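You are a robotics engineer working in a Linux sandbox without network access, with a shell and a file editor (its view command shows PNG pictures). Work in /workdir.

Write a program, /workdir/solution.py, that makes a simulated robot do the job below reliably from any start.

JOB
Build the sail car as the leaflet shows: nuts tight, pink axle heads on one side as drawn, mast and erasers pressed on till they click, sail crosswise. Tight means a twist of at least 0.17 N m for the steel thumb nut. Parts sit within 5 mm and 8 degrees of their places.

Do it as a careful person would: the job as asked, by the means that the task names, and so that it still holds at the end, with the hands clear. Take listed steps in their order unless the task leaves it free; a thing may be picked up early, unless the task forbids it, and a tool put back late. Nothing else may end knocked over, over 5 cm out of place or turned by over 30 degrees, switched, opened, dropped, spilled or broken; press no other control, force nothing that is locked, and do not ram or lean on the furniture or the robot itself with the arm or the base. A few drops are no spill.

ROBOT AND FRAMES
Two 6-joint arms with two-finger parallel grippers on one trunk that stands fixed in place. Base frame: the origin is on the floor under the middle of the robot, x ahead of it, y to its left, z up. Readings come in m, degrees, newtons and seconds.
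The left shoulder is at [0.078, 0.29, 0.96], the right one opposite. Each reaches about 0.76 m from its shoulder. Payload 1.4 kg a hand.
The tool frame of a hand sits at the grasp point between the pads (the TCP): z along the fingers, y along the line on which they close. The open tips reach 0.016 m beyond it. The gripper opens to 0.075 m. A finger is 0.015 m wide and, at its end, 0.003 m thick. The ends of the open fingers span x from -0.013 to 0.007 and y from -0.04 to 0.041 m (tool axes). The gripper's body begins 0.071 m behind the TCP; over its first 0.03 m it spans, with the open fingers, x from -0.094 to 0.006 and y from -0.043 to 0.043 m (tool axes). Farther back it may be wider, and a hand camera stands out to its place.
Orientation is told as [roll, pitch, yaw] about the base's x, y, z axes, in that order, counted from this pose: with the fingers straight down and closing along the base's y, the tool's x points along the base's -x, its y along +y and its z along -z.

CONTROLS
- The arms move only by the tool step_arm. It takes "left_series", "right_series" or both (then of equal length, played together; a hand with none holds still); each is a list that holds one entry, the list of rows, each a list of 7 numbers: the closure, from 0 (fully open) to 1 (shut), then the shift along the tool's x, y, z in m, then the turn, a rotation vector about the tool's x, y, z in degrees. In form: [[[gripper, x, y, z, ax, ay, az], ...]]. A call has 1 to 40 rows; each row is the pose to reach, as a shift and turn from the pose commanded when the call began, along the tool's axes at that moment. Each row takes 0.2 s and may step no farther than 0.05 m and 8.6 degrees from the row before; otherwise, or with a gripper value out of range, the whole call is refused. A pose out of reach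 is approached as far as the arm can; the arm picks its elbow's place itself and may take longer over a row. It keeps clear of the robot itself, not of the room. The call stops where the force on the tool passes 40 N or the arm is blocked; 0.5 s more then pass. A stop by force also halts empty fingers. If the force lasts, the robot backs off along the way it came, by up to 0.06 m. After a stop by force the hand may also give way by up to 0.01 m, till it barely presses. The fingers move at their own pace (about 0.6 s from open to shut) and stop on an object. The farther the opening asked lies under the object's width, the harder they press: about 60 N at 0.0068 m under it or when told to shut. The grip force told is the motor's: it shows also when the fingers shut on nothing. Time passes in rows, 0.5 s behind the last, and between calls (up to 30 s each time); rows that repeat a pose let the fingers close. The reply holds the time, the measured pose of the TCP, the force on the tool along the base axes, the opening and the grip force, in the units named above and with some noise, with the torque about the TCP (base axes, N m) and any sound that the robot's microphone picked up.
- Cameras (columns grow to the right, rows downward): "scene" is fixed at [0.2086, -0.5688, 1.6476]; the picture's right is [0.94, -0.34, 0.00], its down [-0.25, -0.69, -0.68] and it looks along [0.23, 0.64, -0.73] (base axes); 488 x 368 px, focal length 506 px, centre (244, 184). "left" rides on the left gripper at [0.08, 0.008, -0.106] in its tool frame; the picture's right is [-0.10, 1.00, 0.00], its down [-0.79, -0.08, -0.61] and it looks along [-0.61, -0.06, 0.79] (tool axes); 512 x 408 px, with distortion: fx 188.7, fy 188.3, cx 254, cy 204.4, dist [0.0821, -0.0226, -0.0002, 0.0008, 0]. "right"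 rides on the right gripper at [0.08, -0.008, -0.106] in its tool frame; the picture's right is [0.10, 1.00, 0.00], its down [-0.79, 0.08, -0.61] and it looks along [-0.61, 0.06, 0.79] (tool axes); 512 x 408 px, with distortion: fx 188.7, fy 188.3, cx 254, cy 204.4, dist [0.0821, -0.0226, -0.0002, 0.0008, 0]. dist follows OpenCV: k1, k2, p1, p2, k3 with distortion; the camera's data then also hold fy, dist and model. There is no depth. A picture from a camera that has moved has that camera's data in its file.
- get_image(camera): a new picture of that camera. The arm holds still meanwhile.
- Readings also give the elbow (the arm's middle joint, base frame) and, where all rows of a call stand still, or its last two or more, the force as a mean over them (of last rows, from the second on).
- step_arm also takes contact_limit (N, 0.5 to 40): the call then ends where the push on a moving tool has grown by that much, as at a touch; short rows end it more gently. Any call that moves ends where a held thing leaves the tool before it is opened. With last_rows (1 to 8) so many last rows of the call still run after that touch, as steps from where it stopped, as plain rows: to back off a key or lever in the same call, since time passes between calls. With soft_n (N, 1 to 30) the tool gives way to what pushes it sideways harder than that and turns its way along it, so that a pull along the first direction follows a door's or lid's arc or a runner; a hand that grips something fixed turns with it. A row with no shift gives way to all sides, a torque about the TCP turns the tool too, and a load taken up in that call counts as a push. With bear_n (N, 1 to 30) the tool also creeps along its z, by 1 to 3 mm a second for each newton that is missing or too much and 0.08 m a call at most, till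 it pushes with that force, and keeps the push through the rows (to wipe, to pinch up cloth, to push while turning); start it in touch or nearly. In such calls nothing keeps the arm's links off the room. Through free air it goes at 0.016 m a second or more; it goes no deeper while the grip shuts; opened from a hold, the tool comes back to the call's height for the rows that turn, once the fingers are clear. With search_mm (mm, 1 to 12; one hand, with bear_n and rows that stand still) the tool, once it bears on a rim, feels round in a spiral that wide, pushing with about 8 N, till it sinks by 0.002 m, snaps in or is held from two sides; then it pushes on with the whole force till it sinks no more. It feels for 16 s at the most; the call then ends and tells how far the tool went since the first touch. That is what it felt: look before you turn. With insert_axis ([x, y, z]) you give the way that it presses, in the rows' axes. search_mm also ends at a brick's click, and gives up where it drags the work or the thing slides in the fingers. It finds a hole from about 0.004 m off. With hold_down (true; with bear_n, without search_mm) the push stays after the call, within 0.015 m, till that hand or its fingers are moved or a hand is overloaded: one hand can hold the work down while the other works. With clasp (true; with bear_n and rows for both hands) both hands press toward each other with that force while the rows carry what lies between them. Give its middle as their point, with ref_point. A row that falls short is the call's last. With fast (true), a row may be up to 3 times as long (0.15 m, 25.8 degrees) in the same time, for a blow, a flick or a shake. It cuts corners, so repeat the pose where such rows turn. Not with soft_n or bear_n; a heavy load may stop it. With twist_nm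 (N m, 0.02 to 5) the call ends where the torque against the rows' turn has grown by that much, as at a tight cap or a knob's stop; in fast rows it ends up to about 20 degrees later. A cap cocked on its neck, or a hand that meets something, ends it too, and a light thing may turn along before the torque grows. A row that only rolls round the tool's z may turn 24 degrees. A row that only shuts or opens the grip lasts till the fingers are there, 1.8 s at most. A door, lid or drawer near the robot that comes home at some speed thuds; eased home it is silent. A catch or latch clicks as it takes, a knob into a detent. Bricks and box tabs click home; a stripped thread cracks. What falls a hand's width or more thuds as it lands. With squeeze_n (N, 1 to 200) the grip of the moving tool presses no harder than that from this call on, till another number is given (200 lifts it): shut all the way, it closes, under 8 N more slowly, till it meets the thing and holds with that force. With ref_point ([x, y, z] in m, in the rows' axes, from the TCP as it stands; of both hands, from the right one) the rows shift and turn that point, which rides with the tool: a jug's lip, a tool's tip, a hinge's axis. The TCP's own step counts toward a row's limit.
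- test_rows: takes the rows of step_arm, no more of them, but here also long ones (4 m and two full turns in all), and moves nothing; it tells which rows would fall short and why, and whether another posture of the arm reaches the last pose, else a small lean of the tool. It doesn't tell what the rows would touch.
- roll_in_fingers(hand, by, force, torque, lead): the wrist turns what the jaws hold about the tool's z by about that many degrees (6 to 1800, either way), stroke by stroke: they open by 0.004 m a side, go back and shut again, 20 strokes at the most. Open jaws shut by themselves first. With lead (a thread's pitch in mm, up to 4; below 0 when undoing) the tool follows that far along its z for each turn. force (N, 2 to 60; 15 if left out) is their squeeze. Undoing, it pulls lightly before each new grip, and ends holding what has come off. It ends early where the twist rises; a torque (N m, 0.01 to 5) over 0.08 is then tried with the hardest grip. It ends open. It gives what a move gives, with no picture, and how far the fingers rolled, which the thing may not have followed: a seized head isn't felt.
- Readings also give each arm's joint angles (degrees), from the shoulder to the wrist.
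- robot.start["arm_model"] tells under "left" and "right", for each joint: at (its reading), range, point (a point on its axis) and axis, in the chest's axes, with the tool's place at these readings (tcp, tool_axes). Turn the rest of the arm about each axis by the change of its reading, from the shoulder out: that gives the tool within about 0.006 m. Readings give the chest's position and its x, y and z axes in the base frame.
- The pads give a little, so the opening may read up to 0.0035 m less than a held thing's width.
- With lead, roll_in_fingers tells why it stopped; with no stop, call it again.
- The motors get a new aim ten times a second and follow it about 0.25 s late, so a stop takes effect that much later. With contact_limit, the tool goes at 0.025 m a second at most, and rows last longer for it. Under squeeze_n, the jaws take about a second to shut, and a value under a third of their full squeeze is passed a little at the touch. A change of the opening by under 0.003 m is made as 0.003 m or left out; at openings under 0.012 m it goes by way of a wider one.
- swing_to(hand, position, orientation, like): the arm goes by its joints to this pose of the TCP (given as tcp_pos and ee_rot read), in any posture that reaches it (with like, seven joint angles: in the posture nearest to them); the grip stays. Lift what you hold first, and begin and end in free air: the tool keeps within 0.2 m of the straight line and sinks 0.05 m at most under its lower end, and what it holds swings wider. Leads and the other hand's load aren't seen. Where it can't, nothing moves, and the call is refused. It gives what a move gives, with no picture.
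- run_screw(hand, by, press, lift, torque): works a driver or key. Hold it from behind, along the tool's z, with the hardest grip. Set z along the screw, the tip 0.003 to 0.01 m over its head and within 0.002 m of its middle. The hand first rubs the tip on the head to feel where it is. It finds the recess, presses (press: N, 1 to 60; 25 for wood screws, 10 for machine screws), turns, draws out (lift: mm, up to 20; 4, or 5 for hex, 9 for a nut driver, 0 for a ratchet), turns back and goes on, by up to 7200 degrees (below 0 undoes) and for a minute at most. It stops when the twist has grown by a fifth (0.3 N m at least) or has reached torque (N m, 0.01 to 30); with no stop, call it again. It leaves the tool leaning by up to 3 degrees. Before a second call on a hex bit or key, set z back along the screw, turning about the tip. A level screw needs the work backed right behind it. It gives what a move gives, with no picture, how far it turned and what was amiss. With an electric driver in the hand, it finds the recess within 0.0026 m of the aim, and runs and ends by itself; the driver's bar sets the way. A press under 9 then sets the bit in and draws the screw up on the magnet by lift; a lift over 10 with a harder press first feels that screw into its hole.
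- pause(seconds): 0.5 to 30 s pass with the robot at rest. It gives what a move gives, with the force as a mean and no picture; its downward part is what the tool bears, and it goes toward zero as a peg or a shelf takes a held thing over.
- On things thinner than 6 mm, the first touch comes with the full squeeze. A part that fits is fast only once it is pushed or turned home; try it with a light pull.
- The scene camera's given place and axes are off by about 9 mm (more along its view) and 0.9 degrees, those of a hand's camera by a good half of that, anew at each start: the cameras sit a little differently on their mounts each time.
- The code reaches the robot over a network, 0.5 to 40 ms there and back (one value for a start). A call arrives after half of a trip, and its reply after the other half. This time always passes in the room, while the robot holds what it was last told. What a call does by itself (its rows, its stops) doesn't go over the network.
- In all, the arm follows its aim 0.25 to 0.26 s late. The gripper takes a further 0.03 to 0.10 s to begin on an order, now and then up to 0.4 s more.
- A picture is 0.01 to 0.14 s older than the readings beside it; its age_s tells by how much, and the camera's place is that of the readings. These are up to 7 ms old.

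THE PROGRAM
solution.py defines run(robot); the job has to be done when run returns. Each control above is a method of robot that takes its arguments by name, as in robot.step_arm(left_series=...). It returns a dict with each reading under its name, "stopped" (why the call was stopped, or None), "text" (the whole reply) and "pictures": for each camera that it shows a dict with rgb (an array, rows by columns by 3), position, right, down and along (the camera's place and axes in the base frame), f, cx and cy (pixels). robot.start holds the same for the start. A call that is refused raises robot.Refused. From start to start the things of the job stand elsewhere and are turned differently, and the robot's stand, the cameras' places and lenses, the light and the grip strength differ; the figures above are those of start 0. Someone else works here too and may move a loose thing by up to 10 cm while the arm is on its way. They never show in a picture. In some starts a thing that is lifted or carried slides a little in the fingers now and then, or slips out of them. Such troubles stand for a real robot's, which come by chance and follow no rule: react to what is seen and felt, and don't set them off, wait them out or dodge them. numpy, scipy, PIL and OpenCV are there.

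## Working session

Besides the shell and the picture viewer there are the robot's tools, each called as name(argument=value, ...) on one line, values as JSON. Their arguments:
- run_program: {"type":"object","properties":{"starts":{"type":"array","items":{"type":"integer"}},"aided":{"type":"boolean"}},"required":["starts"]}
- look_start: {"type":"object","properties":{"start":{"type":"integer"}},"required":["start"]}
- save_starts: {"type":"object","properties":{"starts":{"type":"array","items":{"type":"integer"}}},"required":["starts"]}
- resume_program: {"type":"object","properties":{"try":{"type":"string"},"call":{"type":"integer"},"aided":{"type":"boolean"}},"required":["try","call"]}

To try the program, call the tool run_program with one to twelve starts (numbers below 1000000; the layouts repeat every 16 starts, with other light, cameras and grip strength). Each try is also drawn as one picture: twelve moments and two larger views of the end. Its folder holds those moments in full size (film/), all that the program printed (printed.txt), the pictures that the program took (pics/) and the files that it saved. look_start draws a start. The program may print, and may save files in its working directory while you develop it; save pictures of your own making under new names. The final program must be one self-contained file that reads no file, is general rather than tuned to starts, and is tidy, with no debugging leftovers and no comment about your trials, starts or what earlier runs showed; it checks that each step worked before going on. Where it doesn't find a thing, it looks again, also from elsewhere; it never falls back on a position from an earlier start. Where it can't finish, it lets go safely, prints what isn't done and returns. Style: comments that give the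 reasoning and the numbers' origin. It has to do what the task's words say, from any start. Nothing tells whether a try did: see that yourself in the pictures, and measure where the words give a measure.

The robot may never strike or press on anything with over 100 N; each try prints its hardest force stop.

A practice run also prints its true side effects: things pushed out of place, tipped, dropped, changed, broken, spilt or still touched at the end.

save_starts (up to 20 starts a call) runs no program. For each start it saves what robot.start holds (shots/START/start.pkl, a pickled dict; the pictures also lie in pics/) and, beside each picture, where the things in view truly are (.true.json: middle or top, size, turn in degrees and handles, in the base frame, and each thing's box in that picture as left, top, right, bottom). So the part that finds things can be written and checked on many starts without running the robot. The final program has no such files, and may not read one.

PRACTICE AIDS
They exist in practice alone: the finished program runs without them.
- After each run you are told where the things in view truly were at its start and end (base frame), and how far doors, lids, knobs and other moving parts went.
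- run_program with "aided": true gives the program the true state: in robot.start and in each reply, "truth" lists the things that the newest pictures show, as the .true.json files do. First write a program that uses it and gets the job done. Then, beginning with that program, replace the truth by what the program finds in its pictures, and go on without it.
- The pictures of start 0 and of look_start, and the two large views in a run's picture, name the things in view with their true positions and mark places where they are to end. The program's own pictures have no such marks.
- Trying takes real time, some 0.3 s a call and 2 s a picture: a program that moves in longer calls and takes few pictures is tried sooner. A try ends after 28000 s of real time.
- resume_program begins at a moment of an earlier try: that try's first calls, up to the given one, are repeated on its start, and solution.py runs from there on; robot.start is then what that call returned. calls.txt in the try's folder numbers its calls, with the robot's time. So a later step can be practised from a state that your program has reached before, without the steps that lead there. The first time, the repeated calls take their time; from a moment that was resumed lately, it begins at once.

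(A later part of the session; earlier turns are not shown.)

```bash
cd /workdir; cat src/g_see.py
```

```text
# ---------------------------------------------------------------------------------------------
# Finding the board, the hands and the parts.
# ---------------------------------------------------------------------------------------------

SEEN = 0.42     # a thing counts as seen where this share of its edges is found; chance gives up to 0.35


def hues(rgb):
    tones = tone(rgb)
    return (tones - tones.mean(-1, keepdims=True)).astype(np.float32)


class Seeing(Moving):

    def shoot(self, arm):
        view = View(self.robot.get_image(camera=arm.name)['pictures'][arm.name])
        arm.reads(view.T @ inv(arm.given_mount))
        view.T, view.arm = arm.T @ arm.mount, arm
        return view

    def find_board(self, views):
        """Lays the pictures flat on the board's level and slides the kit's plan over them. Returns its pose."""
        cell = 5.0
        floor = np.dstack(np.broadcast_arrays(np.arange(100, 900, cell)[:, None], np.arange(-700, 800, cell), BOARD_HEIGHT))
        flat = np.zeros(floor.shape, np.float32)
        for view in views:
            px = view.project(floor)
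            colours = hues(view.sample(px, view.rgb).clip(0, 255)) - np.median(hues(view.rgb[::4, ::4]), axis=(0, 1))
            flat += np.clip(colours, -0.3, 0.3) * view.inside(px)[..., None]
        xs, ys = np.arange(-250, 251, cell), np.arange(-450, 451, cell)
        eye, points = 5000 * Z, np.dstack(np.broadcast_arrays(xs[:, None], ys, 0.0)).reshape(-1, 3)
        plan = hues(render(self.standing([self.shelf]), eye, unit(points - eye))[1]).reshape(len(xs), len(ys), 3)
        near = ((np.abs(xs) < 185)[:, None] & (np.abs(ys) < 390))
        plan = (plan - plan[near].mean(0)) * near[..., None]
        best = (-np.inf,)
        for yaw in range(-30, 31, 3):
            turned_plan = cv2.warpAffine(plan, cv2.getRotationMatrix2D((len(ys) // 2, len(xs) // 2), yaw, 1), plan.shape[1::-1])
            _, score, _, (j, i) = cv2.minMaxLoc(cv2.matchTemplate(flat, turned_plan, cv2.TM_CCORR))
            best = max(best, (score, i, j, yaw))
        _, i, j, yaw = best
        return pose(floor[i + len(xs) // 2, j + len(ys) // 2], spin(2, yaw))

    def survey(self):
        """Finds the board, each camera's mount and the first true place of each hand."""
        starts = {name: View(picture) for name, picture in self.robot.start['pictures'].items()}
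        evidence = list(starts.values())
        for arm in self.arms:
            self.anchor(arm)
        for arm in self.arms:
            views, calibrated = [starts[arm.name]], False
            for x, y, distance in ((-90, 70, 290), (-20, 130, 340), (-60, 0, 380), (0, 200, 300)):
                if not self.left.flaws.fixes:
                    board = self.find_board(evidence)
                    for each in self.arms:
                        each.flaws.chest = inv(board) @ each.chest
                        each.refresh()
                try:
                    self.watch(arm, [(x, arm.side * y, 0)], distance, room=50)
                except NoWay:
                    continue
                view = self.shoot(arm)
                views.append(view)
                evidence.append(copy.copy(view))
                evidence[-1].T = arm.read @ arm.mount
                calibrated = calibrated or arm.calibrate(views)
                view.T = arm.T @ arm.mount
                if calibrated and self.study({arm: view})[arm]:
                    self.hunt_all(view)
                    self.park(arm)
                    break
            else:
                raise Trouble('the %s hand finds no kit board' % arm.name)

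    def study(self, views, doubts=None, again=False):
        """
        Fits the hands' views and the things in `doubts` (thing: covariance), and the hands learn where they are.
        Tells for each arm and thing how much of it was seen; 0 if too little, and then it stays as it was.
        again: the views have just been studied. Of many guesses one often does better by chance, by up to 0.2.
        """
        loose, riders, doubts = {}, {}, doubts or {}
        for arm, view in views.items():
            loose[view] = arm.T, 2 * arm.flaws.doubt(arm.q)
            riders.update({thing: view for thing in arm.hand + [arm.load] * bool(arm.load)})
        holders = {arm.load: arm for arm in self.arms}
        for thing, doubt in doubts.items():
            loose[thing] = holders[thing].T @ pose(10 * Z) if thing in holders else pose(thing.centre), doubt
        things = self.standing(doubts) + [t for t in doubts if t not in holders] + self.left.things + self.right.things
        marks = [self.board, self.chassis] + [p for p in self.parts if p.stored and p not in doubts]
        fit = Fit(list(views.values()), things, marks + list(doubts), loose, riders)
        shares = {thing: fit.share([thing]) for thing in doubts}
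        shares.update({arm: fit.share(marks, view) for arm, view in views.items()})
        seen = {key: share * (share > max(SEEN, self.shares[key] + 0.2 if again else 0)) for key, share in shares.items()}
        for arm, view in views.items():
            if seen[arm]:
                self.balance(view, things)
        for thing in doubts:
            tint = self.tint(views.values(), things, thing)
            if not seen[thing] or tint < 0.3:
                # With too few edges, its colours may still show that it is where it was taken to be.
                rider = riders.get(thing)
                thing.T = (rider.T @ inv(fit.homes[rider]) if rider else np.eye(4)) @ fit.homes[thing]
                seen[thing] = SEEN * (not again and self.tint(views.values(), things, thing) > (0.55 if thing.fitted else 0.7))
            elif thing in holders:
                holders[thing].hold = inv(holders[thing].palm.T) @ thing.T
        self.note(fit, views, marks, doubts, seen)
        for part in marks[2:]:
            if fit.weights([part]).sum() > 15 and fit.share([part]) < 0.25 < fit.share(marks) - 0.3:
                if self.tint(views.values(), things, part) < 0.4:
                    part.lose()
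        for arm, view in views.items():
            if seen[arm]:
                arm.flaws.learn(arm.q, view.T @ inv(arm.mount), fit.doubt(view))
        for arm in self.arms:
            arm.refresh()
        self.views, self.shares = views, shares
        return seen

    def colours(self, view, things, px):
        """At these pixels: the picture's tones, the model's tones, and the number of the thing that the model shows."""
        _, colour, owner = render(things, view.T[:3, 3], view.rays(px))
        return tone(view.rgb[px[:, 1], px[:, 0]]), tone(colour), owner

    def balance(self, view, things):
        """Takes the brightness and the colour cast of the light and the camera from the board's bare top."""
        found, wanted, _ = self.colours(view, things, np.mgrid[:view.size[0]:16, :view.size[1]:16].reshape(2, -1).T)
        bare = np.abs(wanted - tone(np.array(SLATE[0]))).max(1) < 0.01
        if bare.sum() > 30:
            view.arm.cast = np.median((found - wanted)[bare], axis=0)

    def tint(self, views, things, part):
        """
        Which share of a part's pixels is nearer to its hue than to that of what lies behind, and not darker
        than a shadow could make it. 0.5 where that tells nothing.
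        """
        votes = []
        for view in views:
            px = view.project(apply(part.T, part.wire))
            px = px[view.inside(px, -200)]
            if len(px) and part.solids[0].paint is not STEEL:
                grid = np.linspace(*np.clip([px.min(0), px.max(0)], 0, view.size - 1), 30).astype(int)
                px = np.unique(np.dstack(np.meshgrid(*grid.T)).reshape(-1, 2), axis=0)
                found, wanted, owner = self.colours(view, things, px)
                behind = self.colours(view, [thing for thing in things if thing is not part], px)[1]
                steps = np.array([found - view.arm.cast - wanted, found - view.arm.cast - behind, wanted - behind])
                near, far, apart = np.linalg.norm(steps - steps.mean(2, keepdims=True), axis=2)
                votes += list(((near < far) & (steps[0].mean(1) > -0.8))[(owner == things.index(part)) & (apart > 0.12)])
        return (sum(votes) + 3) / (len(votes) + 6)

    def note(self, *arguments):
        pass

    def look(self, arms, doubts=None):
        return self.study({arm: self.shoot(arm) for arm in arms}, doubts)

    def scan(self, arms, part, likely, possible, mates=None):
        """Looks at a part, first within the `likely` covariance, and then for a better fit within the `possible` one."""
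        seen = self.look(arms, {part: likely, **(mates or {})})
        if seen[part] < 0.75:
            for arm, view in self.views.items():
                view.T = arm.T @ arm.mount
            seen[part] = self.study(self.views, {part: possible}, again=True)[part] or seen[part]
        return seen

    def watch(self, arm, points, distance, across=None, room=22, depth=14):
        """
        Takes a hand to where its camera sees the points from about that distance: from high up, or, given
        directions `across`, as squarely across them as it can. The points may lie so deep in what is to be seen.
        """
        points = np.array(points, float)
        # The fingers fill the lower half of the picture, so the points are put into the upper one.
        sights = unit([(x, y, 1) for x in (-0.45, 0, 0.45) for y in (-0.65, -0.35)])
        turns = np.array([spin(2, yaw) @ spin(0, roll) @ spin(1, -pitch) @ DOWN for yaw in range(-150, 151, 15)
                          for pitch in range(-10, 71, 10) for roll in (-20, 0, 20)])
        poses = np.tile(np.eye(4), (len(turns), len(sights), 1, 1))
        lines = np.einsum('tij,sj->tsi', turns @ arm.mount[:3, :3], sights)
        poses[..., :3, :3] = turns[:, None]
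        poses[..., :3, 3] = points.mean(0) - distance * lines - (turns @ arm.mount[:3, 3])[:, None]
        cost, q = arm.unease(poses)
        cost += np.abs(q - arm.q) @ [1, 1, 1, 0.5, 0.5, 0.5] / 100 + 2 * np.abs(sights[:, 0])
        cost += 3 * (1 + lines[..., 2]) if across is None else sum(8 * (lines @ unit(d)) ** 2 for d in across)
        cost += 30 * np.maximum(lines[..., 2] + 0.4, 0)       # looking down, it has the board in view as well
        cost[poses[..., 2, 3] < room + TIP] = np.inf
        for i in np.argsort(cost, axis=None)[:400]:
            i = np.unravel_index(i, cost.shape)
            eye = (poses[i] @ arm.mount)[:3, 3]
            if cost[i] == np.inf:
                break
            if self.room(arm, q[i], room) < room:
                continue
            far = render(self.standing() + self.other(arm).things + arm.show(q[i], poses[i]), eye, unit(points - eye))[0]
            arm.show()
            if (far > np.linalg.norm(points - eye, axis=1) - depth).all():
                try:
                    return self.travel(arm, poses[i])
                except NoWay:
                    pass
        raise NoWay('no place from which the %s hand sees it' % arm.name)

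    def floor(self, points):
        """The height of the flat top under the points on which a part could lie: the car's, the board's or the table's."""
        return np.where((np.abs(points[..., :2]) <= (80, 28)).all(-1), DECK_TOP if self.deck.fitted else CHASSIS_TOP, ground(points))

    def strays(self, view):
        """The view without the edges that the model accounts for, and the points where the others lie on a flat top."""
        things, eye = self.everything(), view.T[:3, 3]
        known = np.zeros(view.size[::-1], np.uint8)
        known[tuple(np.rint(view.project(edges_of(view, things, things, 1.5).points)).astype(int).T[::-1])] = 1
        unknown = 1 - cv2.dilate(known, cv2.getStructuringElement(cv2.MORPH_ELLIPSE, (5, 5))).reshape(-1, 1)
        rest = copy.copy(view)
        rest.known_slopes = {blur: view.slopes(blur) * unknown for blur in (1.2, 2.5)}
        steep = np.linalg.norm(rest.slopes(1.2), axis=1).reshape(known.shape)[::2, ::2] > 0.15
        rays = view.rays(2 * np.argwhere(steep)[:, ::-1])
        far = np.minimum(render(things, eye, rays)[0], 1e4)
        points = eye + far[:, None] * rays
        return rest, points[(np.abs(points[:, 2] - self.floor(points)) < 0.5) & (far < 450)]

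    def lies(self, part, view, spot):
        """Ways for the part to lie near a spot, each as (how well the picture agrees, pose, whether it is level)."""
        ways = [(spin(2, yaw) @ rest[:3, :3], None, 0) for rest in part.rests
                for yaw in ([0] if part.round and abs(rest[2, 2]) > 0.99 else range(0, 360, 15 if part.reach > 20 else 30))]
        # It may also hang from the board's edge down onto the table.
        for outward, edge in ((X, 150), (-X, 150), (Y, 350), (-Y, 350)):
            if abs(spot @ outward - edge) < 2 * part.reach:
                ways += [(turn(np.degrees(np.arcsin(-TABLE_TOP / span / part.reach)) * np.cross(Z, outward)) @ R, outward, edge)
                         for R, _, tilted in ways if not tilted and max(abs(R[2, 2]), abs(R[:, 2] @ outward)) > 0.8
                         for span in ((1.3, 0.96, 0.76) if abs(R[2, 2]) > 0.8 else (1.5,))]
        steps, found = np.linspace(-1, 1, 21) * (10 + 0.5 * part.reach), []
        for R, outward, edge in ways:
            spots = spot + np.array([(x, y, 0) for x in steps for y in steps])
            wire = (part.wire - part.middle) @ R.T
            spots[:, 2] = (TABLE_TOP if edge else self.floor(spots)) - wire[:, 2].min()
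            sunk = (self.floor(spots[:, None] + wire) - wire[:, 2]).max(1) - spots[:, 2]
            spots = spots[(sunk < 3) & (spots @ outward < edge + 0.75 * part.reach if edge else True)]
            if len(spots):
                part.T = pose(spots[np.linalg.norm(spots - spot, axis=1).argmin()] - R @ part.middle, R)
                edges = edges_of(view, [self.board, self.table, self.chassis, part] + [self.deck] * self.deck.fitted,
                                 [part], 2.5 + part.reach / 20)
                if len(edges) > 12:
                    scores = edges.agreement(view.project(edges.points - part.centre + spots[:, None]),
                                             1.2 if part.reach < 30 else 2.5)
                    found.append((scores.max(), shifted(part.T, spots[scores.argmax()] - part.centre), not edge))
        return found

    def hunt(self, view, part):
        """Looks for a part among the stray edges of a view and at its last place, and tells whether it is found."""
        (rest, points), eye, last, found = self.strays(view), view.T[:3, 3], part.T, []
        points = points[::1 + len(points) // 1500]
        points = points + (eye - points) * part.rests[0][2, 3] / (eye[2] - points[:, 2:])
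        near = np.linalg.norm(points[:, None] - points, axis=2) < part.reach
        best = 0.62, last, None       # the best of many tries has to be better than a single one
        for _ in range(8):
            if len(points) and near.sum(1).max() > 8:
                group = near[near.sum(1).argmax()].copy()
                found += sorted(self.lies(part, rest, points[group].mean(0)), key=lambda way: -way[0])[:3]
                near[:, group] = False
        found = sorted(found, key=lambda way: -way[0])[:7] + [(1, part.store, True)] * (part.store is not None)
        for score, T, level in found + [(1, last, False)]:
            part.T, things = T, self.everything() + [part]
            if T is last or score > 0.2 and clearance([part], self.standing(), 1) > -5:
                doubt = LEVEL + spread(1, 1, 0, 0, 0, 6) if level else TILTED
                fit = Fit([view], things, [part], {part: (pose(part.centre), doubt)}, {})
                edges = edges_of(rest, things, [part])
                fresh = edges.agreement(view.project(edges.points)[None], 1.2)[0] if len(edges) else 0
                share, far_off = fit.share([part]), (np.abs(part.centre[:2]) > (200, 390)).any()
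                merit = 0.7 * share + 0.5 * min(fresh, share + 0.1) + min(self.tint([view], things, part) - 0.5, 0.1)
                merit -= 0.03 * (not level) + 0.1 * far_off
                self.note2(part, score, level, share, merit, fresh)
                if merit > best[0]:
                    best = merit, part.T, 2 * fit.doubt(part) + 0.1 * doubt
        part.T, part.known = best[1], best[2] is not None
        if part.known:
            part.doubt, part.merit = best[2], best[0] * (np.linalg.norm(part.centre - eye) < 230)
        return part.known

    def hunt_all(self, view):
        """Steel goes last: its edges may have any colour, so another part could pass for it."""
        missed = set()
        for part in sorted(self.parts, key=lambda part: part.name == 'nut'):
            if not part.known and part.name not in missed and not self.hunt(view, part):
                missed.add(part.name)

    def peer(self, point, distance):
        """Looks at a point with the nearer free hand, and for all parts that are missing."""
        for arm in sorted(self.arms, key=lambda arm: np.linalg.norm(apply(arm.flaws.base, ROOT * [1, arm.side, 1]) - point)):
            if not arm.load:
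                try:
                    self.park(self.other(arm))
                    self.watch(arm, [point], distance)
                except NoWay:
                    continue
                if self.look([arm])[arm]:
                    return self.hunt_all(self.views[arm])

    def seek(self, part):
        """
        Looks from one place after the other, beginning near the part's last one, and then from close by.
        A poor likeness, such as a drawing on the leaflet gives, will only do in the second round.
        """
        spots = [np.array([x, y, 0.0]) for x in (-140, 0, 130) for y in (-270, -90, 90, 270)]
        for n, spot in enumerate([None] + 2 * sorted(spots, key=lambda spot: np.linalg.norm(spot - part.centre))):
            if spot is not None:
                self.peer(spot, 250 + self.random.uniform(-40, 40))
            if part.known and part.merit < 0.8:
                part.lose()
                self.peer(part.centre, 160)
            if part.known and part.merit > (0.72 if n <= len(spots) else 0):
                part.merit = 1
                return
            part.lose()
        raise Trouble('the %s is nowhere to be seen' % part.name)

    def note2(self, *arguments):
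        pass
```

```bash
cd /workdir; cat src/h_handle.py
```

```text
# ---------------------------------------------------------------------------------------------
# Choosing grasps, picking parts up, and bringing them to their places.
# ---------------------------------------------------------------------------------------------

PLAY = 4.0          # the least gap between an opened finger and the part, in mm
# The corners of the fingertips; then those of the fingers' heels, the body, the motor and the camera.
TIP_CORNERS = np.array([(x, y, TIP) for x in (7.2, -5.2) for y in (-1, 1)])
BULK = np.array([(x, y, -64) for x in (-96, 7) for y in (-47, 47)] + [(-55, 0, -44), (-80, 0, -150), (-44, 36, -150),
                (-44, -36, -150), (-80, 0, -240), (-5, 0, -240), (66, 25, -95), (66, -25, -95), (95, 25, -115),
                (95, -25, -115), (112, 0, -142)])


def backed_off(T, length):
    """Tool poses drawn back from a grasp: halfway between upward and back along the fingers, between the pads."""
    up = unit(Z - T[..., :3, 1] * T[..., 2:3, 1])
    T = T.copy()
    T[..., :3, 3] += length * unit(up - T[..., :3, 2])
    return T


def crowding(fingers, bulk):
    """The cost of these gaps: the fingertips are placed to about 1 mm, the rest of the hand to about 5."""
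    cost = (np.maximum(3.5 - fingers, 0) / 1.5) ** 2 + (np.maximum(20 - bulk, 0) / 7) ** 2
    return np.where((fingers > 0.8) & (bulk > 7), cost, np.inf)


class Stay:
    """
    All the ways for an arm to hold a part through some poses; at the last it presses along `way` and opens.
    extra: a cost on top. reserved: things that stand for the room that the other arm is going to need.
    skew: the pads close so many degrees askew, from farther out, and turn the part square to them.
    """

    def __init__(self, arm, part, poses, way=None, extra=0.0, reserved=(), skew=0):
        self.arm, self.part, self.task, self.skew = arm, part, (poses, way, extra, reserved), skew
        self.places = np.array([turned(T, skew * Z, apply(T, part.middle)) for T in poses])[:, None] @ part.likes
        self.openings = part.widths + 2 * PLAY + abs(skew) / 3
        tools = self.places[:, :, None] @ part.grasps
        self.tools = np.concatenate([tools, backed_off(tools[-1:], 35)])
        unease, self.q = arm.unease(self.tools)
        tips = np.einsum('...ij,...pj->...pi', tools[-1, ..., :3, :3], TIP_CORNERS * np.c_[
            np.ones(len(part.widths)), self.openings / 2 + 2.4, np.ones(len(part.widths))][:, None])
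        tips, bulk = tips + tools[-1, ..., None, :3, 3], BULK @ tools[-1, ..., :3, :3].swapaxes(-1, -2) + tools[-1, ..., None, :3, 3]
        self.ease = unease.max(0) + extra
        if way is not None:
            # The wrist is the softest: the part is best pressed along a line that passes near it. A click takes
            # about 18 N, which an arm that gives more than 8 mm a newton can hardly bring up.
            wrists = tools[-1, ..., :3, :] @ [-ASIDE, 0, -HAND, 1]
            self.ease += (np.linalg.norm(np.cross(wrists - poses[-1][:3, 3], way), axis=-1) / 60) ** 2
            self.ease += (2 * np.maximum(arm.give(self.q[-2], way, poses[-1][:3, 3]) - 8, 0)) ** 2
        self.cost = self.ease + crowding(*[(p[..., 2] - ground(p)).min(-1) for p in (tips, bulk)])
        self.checked = np.zeros(self.cost.shape, bool)

    def check(self, like, g, things):
        """Replaces the cost of one way, which so far knows of the ground alone, by its true one."""
        if not self.checked[like, g]:
            (poses, way, _, reserved), arm, bulk = self.task, self.arm, 20
            things = [*things, *reserved]
            # The fingers must also have room to close: a holder's rim or the part's neighbour may lie between them.
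            arm.show(self.q[-2, like, g], self.tools[-2, like, g], self.part.widths[g])
            fingers = clearance(arm.fingers, things, 3.5)
            for T, q in list(zip(self.tools[:, like, g], self.q[:, like, g]))[::-1]:
                if crowding(fingers, bulk) < np.inf:
                    arm.show(q, T, self.openings[g])
                    fingers = clearance(arm.fingers, things, fingers)
                    bulk = clearance([arm.palm] + arm.links, things, bulk)
            cost = max(self.cost[like, g], self.ease[like, g] + crowding(fingers, bulk))
            if way is not None and reserved and cost < np.inf:
                # To press, the arm is aimed well beyond its place, and that aim too has to keep off the other arm.
                q, at = self.q[-2, like, g], apply(inv(self.tools[-2, like, g]), poses[-1][:3, 3])
                arm.show(q + arm.strain(q, 20 * way, at))
                cost += ((APART - clearance(arm.body, reserved, APART)) / 5) ** 2
            # Poses close to a crowded one are likely to be crowded too, and are put back in the queue.
            close = np.abs(self.tools[-1, ..., :3, :] - self.tools[-1, like, g, :3]) @ [1, 1, 1, 0.02]
            self.cost[(close.sum(-1) < 1.0) & ~self.checked] += 0.25 * min(cost - self.cost[like, g], 2)
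            self.cost[like, g], self.checked[like, g] = cost, True


def outlook(stays):
    """The least that each grasp can cost the left and the right arm in any of the stays; half its own cost included."""
    never = [np.full(len(stays[0].part.costs), np.inf)]
    return np.array([np.min(never + [stay.cost.min(0) + stay.part.costs / 2 for stay in stays if stay.arm.side == side], 0)
                     for side in (1, -1)])


def in_lanes(points):
    """Whether points lie where the fingers work on the wheels, the axles and the hub erasers."""
    x, y = np.abs(points[..., 0]), points[..., 1]
    return (np.abs(x - AXLE_X) < 32) & (y > -150) & (y < 250)


class Plan:
    """An arm, a grasp, and the part's poses (of those that look the same) where it is taken and put."""

    def __init__(self, source, goal, s, d, g, cost):
        self.arm, self.part, self.cost = source.arm, source.part, cost
        self.like, self.places = self.part.likes[s], goal.places[:, d]
        self.grasp, self.width, self.skew = self.part.grasps[g], self.part.widths[g], source.skew

    def tool(self):
        """The tool's pose for taking the part where it is now."""
        return turned(self.part.T @ self.grasp, self.skew * Z, self.part.centre)


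class Handling(Seeing):

    def suits(self, arm, part, g):
        """Whether the part keeps clear of the hand that holds it, but for the pads."""
        if (arm.side, g) not in part.roomy:
            arm.show(PARKED, part.T @ part.grasps[g], part.widths[g] + 2)
            part.roomy[arm.side, g] = clearance([part], arm.fingers, 1) > 0 and clearance([part], [arm.palm], 6) >= 6
        return part.roomy[arm.side, g]

    def stays(self, part, poses, way=None, extra=0.0):
        return [Stay(arm, part, poses, way, extra) for arm in self.arms]

    def lying(self, part, T, reserved=()):
        """The stays of a part that lies in this pose. Only the mast's eraser is light, short and loose enough to be taken askew."""
        skews = (0, -26, 26) if part is self.cap and T is part.T else (0,)
        return [Stay(arm, part, [shifted(T, part.way_out * Z), T], None, abs(skew) / 5, reserved, skew)
                for arm in self.arms for skew in skews]

    def match(self, sources, goals, patience=120):
        """The best plan from one of the sources to one of the goals, or None. Without sources, each goal is its own."""
        part, best, count = goals[0].part, None, 0
        pairs = [(a, b) for b in goals for a in sources or [b] if a.arm is b.arm]
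        own = [part.costs.astype(float) for _ in pairs]
        while count < patience:
            totals = np.array([a.cost.min(0) + b.cost.min(0) + c for (a, b), c in zip(pairs, own)])
            n, g = np.unravel_index(totals.argmin(), totals.shape)
            if totals[n, g] + 0.3 + count / 50 >= (best.cost if best else np.inf):
                break
            (a, b), arm = pairs[n], pairs[n][0].arm
            if not self.suits(arm, part, g):
                own[n][g] = np.inf
                continue
            s, d, other = a.cost[:, g].argmin(), b.cost[:, g].argmin(), self.other(arm)
            things = self.standing([part]) + (other.show() if other.load else other.show(PARKED))
            b.check(d, g, things)
            if b.cost[d, g] < np.inf:
                a.check(s, g, things)
            cost, count = a.cost[s, g] + b.cost[d, g] + own[n][g], count + 1
            if cost < (best.cost if best else np.inf):
                best = Plan(a, b, s, d, g, cost)
        for arm in self.arms:
            arm.show()
        return best

    def as_held(self, arm, tasks):
        """The best plan for one of the stays' tasks with the load as it lies in the hand, or None."""
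        held = copy.copy(arm.load)
        held.grasps, held.widths, held.costs = inv(arm.hold)[None], np.array([arm.width]), np.zeros(1)
        held.roomy = {(arm.side, 0): True}
        return tasks and self.match(None, [Stay(arm, held, *task) for task in tasks])

    def free_places(self, part):
        """Poses in which the part could lie on the board, away from the other things and from the car's lanes."""
        points = np.vstack([apply(thing.T, thing.wire) for thing in self.standing([part, self.shelf])])
        obstacles = cKDTree(points[points[:, 2] > 1, :2])
        grid = np.array([(x, y, 0.0) for x in range(-130, 131, 10) for y in range(-330, 331, 10)])
        for rest in part.rests + part.leans:
            for yaw in [0] if part.round and abs(rest[2, 2]) > 0.99 else range(0, 360, 30):
                T = pose(R=spin(2, yaw)) @ rest
                T = shifted(T, -apply(T, part.middle) * [1, 1, 0])
                outline = (grid[:, None] + apply(T, part.wire[::1 + len(part.wire) // 30]))[..., :2]
                room = obstacles.query(outline, distance_upper_bound=35)[0].min(1)
                cost = (np.maximum(32 - room, 0) / 10) ** 2 + np.linalg.norm(grid - part.centre, axis=1) / 200
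                cost += 4 * in_lanes(outline).any(1)
                cost[(room < 10) | (np.abs(outline) > (145, 345)).any((1, 2))] = np.inf
                for _ in range(3):
                    if cost.min() < np.inf:
                        yield cost.min(), shifted(T, grid[cost.argmin()])
                        cost[np.linalg.norm(grid - grid[cost.argmin()], axis=1) < 120] = np.inf

    def detour(self, part, goals, worth=np.inf, later=()):
        """
        A plan that lays the part down where it can be taken better for its goal, also with the `later` things
        there. None if no such plan costs less than `worth`.
        """
        sources, (costs, places) = self.lying(part, part.T), zip(*self.free_places(part))
        if not self.match(None, sources, 400):
            return None
        rests = np.array([outlook(self.lying(part, T)) for T in places])
        direct = (rests + outlook(goals)).min((1, 2))
        # A place that doesn't lead to the goal may still lead to another one that does.
        onward = np.array([20 + min((costs + direct + (rests + rest).min((1, 2))).min(), 80 + 20 * self.random.random())
                           for rest in rests])
        least = costs + (rests + outlook(sources)).min((1, 2)) + np.minimum(direct, onward)
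        best = worth, None
        for i in np.argsort(least)[:25]:
            if least[i] + 1 < best[0]:
                rest = self.lying(part, places[i], later)
                first = self.match(sources, rest, 40)
                second = first and self.match(rest, goals, 40)
                if first:
                    best = min(best, (costs[i] + first.cost + (second.cost if second else onward[i] + 10), first),
                               key=lambda way: way[0])
        return best[1]

    def opening_at(self, arm, T, width, part):
        """The opening, up to 9 mm a side more than the part needs, that is least likely to touch it or its neighbours."""
        q, risks = arm.flaws.joints(T), []
        openings = np.minimum(width + 2 * np.linspace(PLAY, 9, 5), FULL_GAP)
        for opening in openings:
            arm.show(q, T, opening)
            gaps = [(opening - width) / 2] * 2 + [clearance(arm.fingers, [thing], 9) for thing in self.standing([part])]
            risks.append(np.exp(-np.array(gaps) / 1.5).sum())
        arm.show()
        return float(openings[np.argmin(risks)])

    def take(self, plan):
        """Goes to the part, looks at it once more from close by, and grips it."""
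        arm, part = plan.arm, plan.part
        part.T = part.T @ plan.like
        self.park(self.other(arm))
        arm.opening = opening = self.opening_at(arm, plan.tool(), plan.width + abs(plan.skew) / 3, part)
        self.travel(arm, backed_off(plan.tool(), 35))
        if not self.scan([arm], part, part.doubt, 9 * part.doubt if part.fitted else part.doubt + ASTRAY)[part] and not part.fast:
            part.lose()
            self.hunt_all(self.views[arm])
            raise Trouble('the %s is no longer where it was' % part.name)
        T = plan.tool()
        self.glide(arm, backed_off(T, 14))
        self.home_in(arm, backed_off(T, 14), TIP * Z, 1.5)
        part.stored = False
        for back in (0, 1.5, 3):
            if back:
                # The pads have met something wider, such as the part's holder; so they try again a little higher.
                self.grip(arm, opening)
            self.glide(arm, backed_off(T, back + 0.5), 9)
            self.home_in(arm, backed_off(T, back), TIP * Z, 1.0, tries=4)
            with contextlib.suppress(Slip):     # as they slip off the holder onto the part
                self.grip(arm, 0, part.squeeze)
            if arm.gap - plan.width < part.excess:
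                break
        if not -5 < arm.gap - plan.width < part.excess:
            self.let_go(arm, plan.width, part)
            part.merit = part.fitted
            raise Trouble('the %s is not between the pads' % part.name)
        part.squash(arm.gap / plan.width)
        # The pads centre the part and square it up; the other errors stay in the hold.
        arm.load, arm.hold, arm.width = part, inv(plan.grasp @ nudge(offset(T, arm.T) * [1, 0, 1, 0, 1, 0])), plan.width

    def carry(self, plan):
        """Takes the part to the first of the plan's places."""
        self.take(plan)
        plan.part.fitted = False
        self.glide(plan.arm, shifted(plan.arm.T, plan.part.way_out * Z), 12, free=False)
        self.travel(plan.arm, self.tool_for(plan.arm, plan.places[0]))

    def bring(self, part, goals, mates):
        """
        Carries a part to one of the goals, and looks at it and its mates there. Where no good grasp serves, or
        it has slid too far in the fingers, it is first laid down otherwise.
        """
        for arm in self.arms:
            if arm.load not in (None, part):
                self.put_down(arm)
        for _ in range(6):
            arm = self.holder(part)
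            if arm:
                plan = self.as_held(arm, [goal.task for goal in goals if goal.arm is arm])
                if not plan:
                    self.put_down(arm)
                    continue
                self.travel(arm, self.tool_for(arm, plan.places[0]))
            else:
                self.seek(part)
                plan = self.match(self.lying(part, part.T), goals)
                ideal = min((goal.cost.min(0) + part.costs).min() for goal in goals)
                # Each further grasp may fail, so a detour has to gain much.
                detour = (not plan or plan.cost > ideal + 12) and self.detour(part, goals, plan.cost - 8 if plan else np.inf)
                if detour:
                    self.go_round(detour)
                    continue
                if not plan:
                    break
                self.carry(plan)
            self.check_hold(plan.arm, mates)
            slide = offset(plan.grasp, inv(plan.arm.hold))
            if np.linalg.norm(slide[:3]) < 3.5 and np.linalg.norm(slide[3:]) < 6:
                return plan
        if not self.holder(part):
            part.lose()     # it may not lie as it seemed to
        raise NoWay('no way to take the %s to its place' % part.name)

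    def go_round(self, plan):
        """Lays the part down at the plan's place."""
        self.carry(plan)
        self.check_hold(plan.arm)
        self.lay(plan.arm, plan.places[-1])

    def put_down(self, arm):
        """Lays the load down as it is held. If the fingers stand out below it, it is let go that much higher."""
        part = arm.load
        places = list(self.free_places(part))
        for short in (0, 3, 7, 15):
            plan = self.as_held(arm, [([shifted(T, (part.way_out + short) * Z), shifted(T, short * Z)], None, cost)
                                      for cost, T in places])
            if plan:
                self.travel(arm, self.tool_for(arm, plan.places[0]))
                return self.lay(arm, shifted(plan.places[-1], -short * Z), short)
        raise NoWay('no place to put the %s down' % part.name)

    def lay(self, arm, place, short=0):
        """Sets the load on the board, or so many mm short of it, and looks how it has come to lie."""
        part = arm.load
        self.glide(arm, self.tool_for(arm, shifted(place, (short + 4) * Z)), 9)
        self.glide(arm, self.tool_for(arm, shifted(place, (short - 1.5) * Z)), 5, free=False)
        self.let_go(arm)
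        part.T, part.doubt = place, LEVEL
        if not self.look([arm], {part: TILTED + spread(2, 2, 0, 0, 0, 0)})[part]:
            part.lose()

    def check_hold(self, arm, mates=None, witness=False):
        """
        Looks how the part lies in the hand, and where the things are that it is to meet (thing: covariance).
        The hand's own camera hardly sees a slide along its view, and the fingers may shade the part;
        so where there is doubt the other hand looks too, from the side.
        """
        part, other = arm.load, self.other(arm)
        if arm.gap < arm.width - 6:
            raise Trouble('the %s has slipped out of the fingers' % part.name)
        before = arm.hold
        seen = self.scan([arm], part, SNUG, SLIPPED, mates)[part]
        slide = np.linalg.norm(offset(inv(before), inv(arm.hold))[:3])
        if witness or not seen or slide > 2.5:
            with contextlib.suppress(NoWay):
                if not other.load:
                    self.watch(other, [part.centre], 170, [part.centre - (arm.T @ arm.mount)[:3, 3]], 22, arm.width / 2 + 9)
                self.scan(self.arms, part, 4 * SNUG + slide ** 2 * spread(1, 0, 1, 0, 0, 0), SLIPPED, mates)
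            self.park(other)

    def tool_for(self, arm, place):
        return place @ inv(arm.hold)

    def relax(self, arm):
        """Takes the strain out of the soft joints, so that the hand stays where it is when it lets go."""
        if np.abs(arm.q + arm.droop - arm.aim).max() > 0.7:
            self.send({arm: arm.paced([arm.aim, arm.q + arm.droop], 15)})

    def let_go(self, arm, width=None, part=None):
        part, width = part or arm.load, width or arm.width
        self.relax(arm)
        arm.load, arm.engaged = None, False
        part.squash(1)
        self.grip(arm, self.opening_at(arm, arm.T, width, part))
        self.glide(arm, backed_off(arm.T, 35), 12)

    def recover(self, afresh):
        """After a trouble, gets both hands into free air. A load stays in the hand, unless it is to be taken afresh."""
        for arm in self.arms:
            part = arm.load
            if part and (arm.engaged or arm.gap < arm.width - 6):
                slipped = arm.gap < arm.width - 6
                self.let_go(arm)
                part.doubt = TILTED
                if slipped or not self.scan([arm], part, TILTED, ASTRAY)[part]:
                    part.lose()
            elif part:
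                self.relax(arm)
                self.scan([arm], part, SNUG, SLIPPED)
            elif self.room(arm, arm.q, 6, alone=True) < 6:
                self.relax(arm)
                if arm.opening < arm.gap:
                    self.grip(arm, min(arm.gap + 2 * PLAY, FULL_GAP))
                self.glide(arm, backed_off(arm.T, 35), 12)
        for arm in self.arms:
            self.park(arm)
        for arm in self.arms:
            if arm.load and afresh:
                self.put_down(arm)
                self.park(arm)
```

```bash
cd /workdir; cat src/i_build.py | head -330
```

```text
# ---------------------------------------------------------------------------------------------
# Putting parts together.
# ---------------------------------------------------------------------------------------------

def hinged(thing, point, shift, tilt):
    """The covariance of a thing that may be shifted a little and tilted about a point."""
    lever = np.eye(6)
    lever[:3, 3:] = np.radians(np.cross(np.eye(3), thing.centre - point)).T
    return lever @ spread(shift, shift, shift, tilt, tilt, tilt) @ lever.T


def sits(part, place):
    """Whether the part is well within the job's 5 mm and 8 degrees of its place."""
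    place = part.nearest(place)
    return bool(np.linalg.norm(apply(place, part.middle) - part.centre) < 3.5 and angle(place[:3, 2], part.axis) < 6)


LEAN = 10.0     # degrees
# How far off a part may be that has been put in its place, and an axle in its groove.
PLACED, GROOVED = spread(1.3, 1.3, 1.3, 1.8, 1.8, 1.8), spread(0.4, 2.5, 0.3, 0.2, 1, 0.3)


class Fitting(Handling):

    def short_of(self, arm, place, way):
        return (place[:3, 3] - arm.load.p) @ way

    def asides(self, arm, way, size):
        """Shifts across the way to try one after the other: none, then to and fro along the pads, then across them."""
        u = unit(np.cross(way, arm.T[:3, 1]))
        return [size * (a * u + b * np.cross(way, u)) for a, b in ((0, 0), (1, 0), (-1, 0), (0, 1), (0, -1), (2, 0), (-2, 0))]

    def enter(self, arm, place, way, rim, lead, tolerance):
        """
        Starts the load into or onto its mate. `rim` mm before its place it could be stopped by the mate's rim;
        its point `lead` comes first. It is tried lightly, and again a little aside, till it passes the rim.
        """
        for attempt, aside in enumerate([0 * Z] + self.asides(arm, way, 1.5 * tolerance)):
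            if arm.engaged:
                return
            hover = shifted(place, aside - (rim + 2.5) * way)
            if attempt:
                self.glide(arm, self.tool_for(arm, shifted(hover, -2 * way)), 9, free=False)
                self.check_hold(arm, witness=attempt == 1)
            self.glide(arm, self.tool_for(arm, shifted(hover, -0.5 * way)), 9)
            self.home_in(arm, self.tool_for(arm, hover), apply(arm.hold, lead), tolerance, way, 4)
            self.glide(arm, self.tool_for(arm, shifted(hover, 9 * way)), 5, free=False)
            arm.engaged = self.short_of(arm, place, way) < rim - 2.5
        if not arm.engaged:
            self.glide(arm, self.tool_for(arm, shifted(place, -(rim + 10) * way)), 9, free=False)
            raise Trouble('the %s does not go in' % arm.load.name)

    def feed(self, arm, place, way, stride, most):
        """
        Slides the load toward its place, and returns the mm left. A stride that is held up bends the soft arm
        aside; so strides are short, and a load that sticks is pushed straight on, with `most` N at the most.
        """
        left, force = self.short_of(arm, place, way), 0
        while left > 1.5 and force <= most:
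            before, step = left, min(left + 2.5, 5 if force else stride)
            self.glide(arm, self.tool_for(arm, shifted(place, (step - left) * way)), 8, False, force * way)
            left = self.short_of(arm, place, way)
            force = force + 2 if before - left < step / 3 else max(force - 2 * (before - left > step), 0)
        return left

    def slide_home(self, arm, place, way, rim, stride, most, enough=2.0):
        """Feeds the load; where it catches, it is drawn back, though not off its mate, and tried a little aside."""
        for attempt, aside in enumerate(self.asides(arm, way, 1.5)):
            left = self.feed(arm, shifted(place, aside), way, stride, most)
            if left < enough:
                return
            self.glide(arm, self.tool_for(arm, shifted(place, -min(left + 6 + 6 * attempt, rim - 4) * way)), 8, free=False)
        raise Trouble('the %s sticks on its way' % arm.load.name)

    def lean(self, pushes):
        """Plays rows of (place, force) for each arm: its load is taken to that place and pushes with that force."""
        series = {}
        for arm, rows in pushes.items():
            postures = [arm.flaws.joints(self.tool_for(arm, place)) for place, _ in rows]
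            series[arm] = [q + arm.droop + arm.strain(q, force, arm.hold[:3, 3]) for q, (_, force) in zip(postures, rows)]
        self.send(series)

    def strongest(self, arm, way):
        """
        The hardest push that the robot allows. The soft arm has to be aimed up to 9 mm a newton beyond what it
        presses; but an aim may lie neither 0.2 m from the tool nor close to the other arm.
        """
        other, at = self.other(arm), arm.hold[:3, 3]
        for force in np.arange(min(190 / arm.give(arm.q, way, arm.load.p), 32), 10, -1):
            arm.show(arm.q + arm.strain(arm.q, force * way, at))
            if clearance(arm.body, other.body, APART) >= APART:
                break
        arm.show()
        return force

    def press(self, arm, place, way, peaks, backing=None):
        """
        Presses with one force after the other, till it clicks. backing: the place of the other hand's load, which
        pushes back 2 N harder. A call that ends 0.1 m short of its aim counts as blocked, so each press eases off.
        """
        pushers = {arm: (place, way, 0)}
        if backing is not None:
            pushers[self.other(arm)] = backing, -way, 2
        most = min(self.strongest(each, d) - more for each, (_, d, more) in pushers.items())
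        for peak in np.minimum(peaks, most):
            if arm.load.fast:
                return
            shares = np.r_[np.linspace(0, 1, int(peak / 2.5))[1:], np.ones(5), np.linspace(1, 0.05, int(peak / 2.5))]
            now = {each: shifted(T, -self.short_of(each, T, d) * d) for each, (T, d, _) in pushers.items()}
            self.lean({each: [(now[each], share * (peak + more) * d) for share in shares] for each, (_, d, more) in pushers.items()})

    def hook_in(self, part, seat, rim, foot, peg, way=None):
        """
        The mast in its hole and a nut on its stud have 0.5 mm of play, less than the arm can aim. But with the
        part leaning, the peg's edge dips into the hole from 3 mm off, and is centred as it is slid against the
        hole's side. Then the part is set upright. foot: its lowest point. peg: 1 if it is the peg, -1 if the hole.
        """
        def at(toward, shift, up, lean):
            T = shifted(part.nearest(seat()) if self.holder(part) else seat(), shift + (rim + up) * Z)
            return turned(T, lean * np.cross(Z, toward), apply(T, foot))

        goals, mates = [], {self.chassis: CRADLED}
        for arm, side in itertools.product(self.arms, (1, -1)):
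            toward = side * unit((seat()[:3, 3] - apply(arm.flaws.base, ROOT * [1, arm.side, 1])) * [1, 1, 0])
            goals.append(Stay(arm, part, [at(toward, 0, 8, LEAN), seat()], way))
        plan = self.bring(part, goals, mates)
        arm, toward = plan.arm, unit(plan.places[0][:3, 2] * [1, 1, 0])
        slide = peg * toward
        for attempt, (ahead, across) in enumerate(((0, 0), (0, 0), (2.5, 0), (-2.5, 0), (0, 2), (0, -2))):
            aside = ahead * slide + across * np.cross(Z, toward)
            start = aside - 3 * slide
            self.glide(arm, self.tool_for(arm, at(toward, start, 5, LEAN)), 9, free=not attempt)
            if attempt:
                self.check_hold(arm, mates, witness=attempt == 1)
            self.home_in(arm, self.tool_for(arm, at(toward, start, 3.5, LEAN)), apply(arm.hold, foot), 0.8, toward, 4)
            rows = [(at(toward, start, up, LEAN), 0 * Z) for up in (2, 0.5)] + [(at(toward, start, 0, LEAN), -2 * Z)] * 2
            rows += [(at(toward, start + far * slide, -1, LEAN), 0.2 * far * slide - 2.5 * Z) for far in (1, 2, 3, 4, 5, 5.5, 5.5)]
            rows += [(at(toward, aside, -2, share * LEAN), share * slide - 3 * Z) for share in (0.8, 0.6, 0.4, 0.2, 0, 0)]
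            self.lean({arm: rows})
            # A part that has missed its mate stays too high, or else has slid on beside it.
            short = self.short_of(arm, seat(), -Z)
            arm.engaged = short < rim - 3.5 and np.linalg.norm((part.p - seat()[:3, 3])[:2]) < 5
            if arm.engaged:
                return arm
            self.glide(arm, shifted(arm.T, max(rim + 6 - short, 3) * Z), 9, free=False)
        raise Trouble('the %s does not find its way in' % part.name)

    def confirm(self, arm, part, place, mates=None, doubt=PLACED):
        """Looks whether a part that has been let go sits in its place."""
        part.T, part.doubt = place, doubt
        seen = self.scan([arm], part, doubt, 9 * doubt, mates)[part]
        part.fitted = part.fast or bool(seen) and sits(part, place)
        if not seen:
            part.lose()
        if not part.fitted:
            raise Trouble('the %s has not stayed in its place' % part.name)


# ---------------------------------------------------------------------------------------------
# Screwing a nut down. The thread rises 1 mm a turn, and the nut has six turns to go.
# ---------------------------------------------------------------------------------------------

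NUT_SEAT = DECK_TOP + NUT_HEIGHT / 2        # the height of a seated nut's middle
NUT_OPEN, NUT_LIGHT = 36.0, 21.8            # openings: 6 mm clear on each side, and a squeeze of about 15 N
TIGHT, TIGHT_ENOUGH = 0.33, 0.25            # N m: the 0.17 asked for, with room for the joints' friction
LOOSE = 0.12                                # N m: friction alone shows as less than this


class Screwing(Fitting):

    def around(self, nut, pitch, yaws):
        """Tool poses with the nut's head in the middle of the pads and the fingertips clear of the deck."""
        R = spin(1, -pitch) @ DOWN
        T = pose(2 * Z - R @ [-1.5, 0, TIP - 7.5], R)
        T[2, 3] += max(0, DECK_TOP + 1.7 - nut.p[2] - apply(T, TIP_CORNERS * [1, 0, 1])[:, 2].min())
        return np.array([pose(nut.p, spin(2, yaw)) @ T for yaw in yaws])

    def best_stroke(self, nut):
        """The arm, the tool's pitch and the yaws (10 degrees apart, clockwise) of the longest easy stroke."""
        strokes, yaws = [], np.arange(720, 0, -10)
        for arm, pitch in itertools.product(self.arms, range(0, 41, 5)):
            cost, q = arm.unease(self.around(nut, pitch, yaws))
            first = 0
            for i in range(1, len(yaws)):
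                if cost[i] > 4 or cost[i - 1] > 4 or np.abs(q[i] - q[i - 1]).max() > 16:
                    first = i
                strokes.append((10 * (i - first) - 2 * pitch - 5 * cost[first:i + 1].mean(), arm, pitch, slice(first, i + 1)))
        checked = {}
        for _, arm, pitch, span in sorted(strokes, key=lambda stroke: -stroke[0]):
            if len(yaws[span]) < 6:
                break
            things = self.standing([nut, self.deck]) + self.other(arm).show(PARKED)
            for yaw, T in zip(yaws[span] % 360, self.around(nut, pitch, yaws[span])):
                if (arm, pitch, yaw) not in checked:
                    arm.show(arm.flaws.joints(T), T, NUT_OPEN)
                    checked[arm, pitch, yaw] = (clearance(arm.fingers, things, 3) >= 3
                                                and clearance([arm.palm] + arm.links, things, 15) >= 15)
                if not checked[arm, pitch, yaw]:
                    break
            else:
                for each in self.arms:
                    each.show()
                return arm, pitch, yaws[span]
        raise NoWay('no hand can turn the nut')

    def sweep(self, arm, opening, poses, **options):
        """Gives the fingers two rows to get to the opening, and swings the tool through the poses."""
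        arm.opening = opening
        corners = [arm.aim] + [arm.flaws.joints(T) + arm.droop for T in poses]
        self.send({arm: [arm.aim] * 2 + arm.paced(corners, 45, 22)}, fast=True, **options)

    def twist(self, arm, nut):
        """The clockwise twist on the nut, from how far the joints trail; each is in doubt by its friction."""
        J = jacobian(arm.flaws.bent(arm.q), arm.side, apply(inv(arm.T), nut.p)).T * np.r_[[0.001 * np.degrees(1)] * 3, [1] * 3]
        lag = arm.aim - arm.droop - arm.q
        lag[5] -= np.clip(lag[5], -FRICTION[5], FRICTION[5])
        doubt = np.radians([0.4, 0.4, 0.4, 0.3, 0.3, 0.1]) * STIFFNESS
        loads = spread(2, 2, 4, 0.1, 0.1, 1)        # what forces and torques the pads can pass on
        return -(loads @ J.T @ np.linalg.solve(J @ loads @ J.T + spread(*doubt), np.radians(lag) * STIFFNESS))[5]

    def tighten(self, arm, nut, pitch, yaw):
        """
        Turns on in small steps with the hardest grip, and returns the greatest twist. The pads slip on the steel
        till they bear on its corners, which are 30 degrees apart.
        """
        poses, step = self.around(nut, pitch, yaw - np.arange(0, 46, 2.5)), 0
        self.sweep(arm, NUT_OPEN, poses[:1])
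        self.home_in(arm, poses[0], apply(inv(poses[0]), nut.p), 0.8, tries=4)
        self.grip(arm, 0, 200)
        lead, most = arm.aim - arm.flaws.joints(poses[0]), 0
        while step < (len(poses) - 2 if most > LOOSE else 6) and most < TIGHT:
            step += 2 if most < 0.2 else 1
            T = poses[step]
            try:
                self.send({arm: [arm.flaws.joints(T) + lead]})
            except Slip:
                break
            if abs(apply(inv(arm.T), nut.p)[0] - apply(inv(T), nut.p)[0]) > 3 or arm.gap < 21:
                break       # the pads are rolling off
            most = max(most, self.twist(arm, nut))
        self.relax(arm)
        self.grip(arm, NUT_OPEN)
        return most

    def run_down(self, arm, nut, pitch, yaws):
        """
        Turns the nut with a light grip, four turns at the most, and tells whether it should be seated by now.
        The picture tells its height to half a turn. Too many turns do no harm: the grip just slips.
        """
        left, stroke = 360 * (nut.p[2] - NUT_SEAT + 1), yaws[0] - yaws[-1]
        for _ in range(int(np.ceil(np.clip(left, 250, 1300) / stroke))):
            self.sweep(arm, NUT_OPEN, self.around(nut, pitch, self.way_back(arm, nut, pitch, yaws, 0)), squeeze_n=200.0)
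            try:
                self.sweep(arm, NUT_LIGHT, self.around(nut, pitch, yaws))
            except Slip:
                return True
            nut.T = pose(nut.p - Z * np.clip(stroke / 360, 0, nut.p[2] - NUT_SEAT))
        self.grip(arm, NUT_OPEN)
        return left < 1500

    def screw_down(self, nut):
        arm, pitch, yaws = self.best_stroke(nut)
        middle, twists = len(yaws) // 2 - 2, []
        self.park(self.other(arm))
        arm.opening, start = NUT_OPEN, self.around(nut, pitch, yaws[:1])[0]
        self.travel(arm, backed_off(start, 25))
        for _ in range(10):
            if not self.look([arm], {nut: spread(0.4, 0.4, 1.5, 0.5, 0.5, 0.5)})[nut]:
                nut.lose()
                raise Trouble('the nut is not on its stud')
            nut.T = pose(nut.p)
            if (not twists or twists[-1] < LOOSE) and not self.run_down(arm, nut, pitch, yaws):
                continue
            self.sweep(arm, NUT_OPEN, self.around(nut, pitch, self.way_back(arm, nut, pitch, yaws, middle)))
            twists.append(self.tighten(arm, nut, pitch, yaws[middle]))
            if twists[-1] > TIGHT or sum(twist > TIGHT_ENOUGH for twist in twists) > 1:
                break
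        else:
            raise Trouble('the nut does not come tight')
        self.glide(arm, backed_off(arm.T, 35), 12)
        self.confirm(arm, nut, self.chassis.T @ pose((np.sign(nut.p[0]) * STUD_X, 0, NUT_SEAT)))
        nut.fast = True

    def way_back(self, arm, nut, pitch, yaws, to):
        """The stroke's yaws from the hand's present one to number `to`."""
        now = np.argmin([np.linalg.norm(turn_of(T @ inv(arm.T))) for T in self.around(nut, pitch, yaws)])
        return yaws[np.linspace(now, to, abs(to - now) + 1).round().astype(int)]


# ---------------------------------------------------------------------------------------------
# The leaflet's steps. The chassis (step 1) lies in its cradle.
# ---------------------------------------------------------------------------------------------

AXLE_HEIGHT = 26.2                                  # an axle lies in its groove, 11 mm high, under the deck
HEAD_END = 35 + 2 * HUB_HALF + HEAD_LENGTH          # chassis, left wheel and the axle's head lie against each other
SOCKET = 27.0                                       # so deep a pencil's point goes into an eraser
MAST_FOOT = 17.0
FIRM = 35.0                                         # N; the pads hold about as much lengthwise as they squeeze
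SWUNG = spread(0.7, 0.7, 0.7, 0.7, 0.7, 6)           # the sail turns freely on its peg and on the mast
GOES = 6


class Building(Screwing):
    room_made = sail_squared = False

    def on_car(self, p, axis=Z):
        return self.chassis.T @ along(np.array(p, float), axis)

    def on_mast(self, height, yaw=0):
        """A pose on the mast, turned so far from the car's own heading."""
        return pose(self.mast.at(height), turn(swing(Z, self.mast.axis)) @ self.chassis.T[:3, :3] @ spin(2, yaw))

    def room_for(self, arm, T):
        """The room that an arm will take up with its tool in this pose."""
        things = [copy.copy(thing) for thing in arm.show(arm.flaws.joints(T), T) if thing is not arm.load]
        arm.show()
        return things

    def room_to_hold(self, arm, part, place, way=None):
        """The room that an arm would best like to have for holding a part in this place."""
        plan = self.match(None, [Stay(arm, part, [place], way)])
        return self.room_for(arm, plan.places[0] @ plan.grasp) if plan else []

    def regrip(self, part, place, way, arms, reserved=()):
        """Takes a part where it sits on its mate, so as to move it to `place`. Returns the arm."""
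        plan = self.match(None, [Stay(arm, part, [part.T, part.nearest(place)], way, 0, reserved) for arm in arms])
        if not plan:
            raise NoWay('no hand can take the %s where it sits' % part.name)
```

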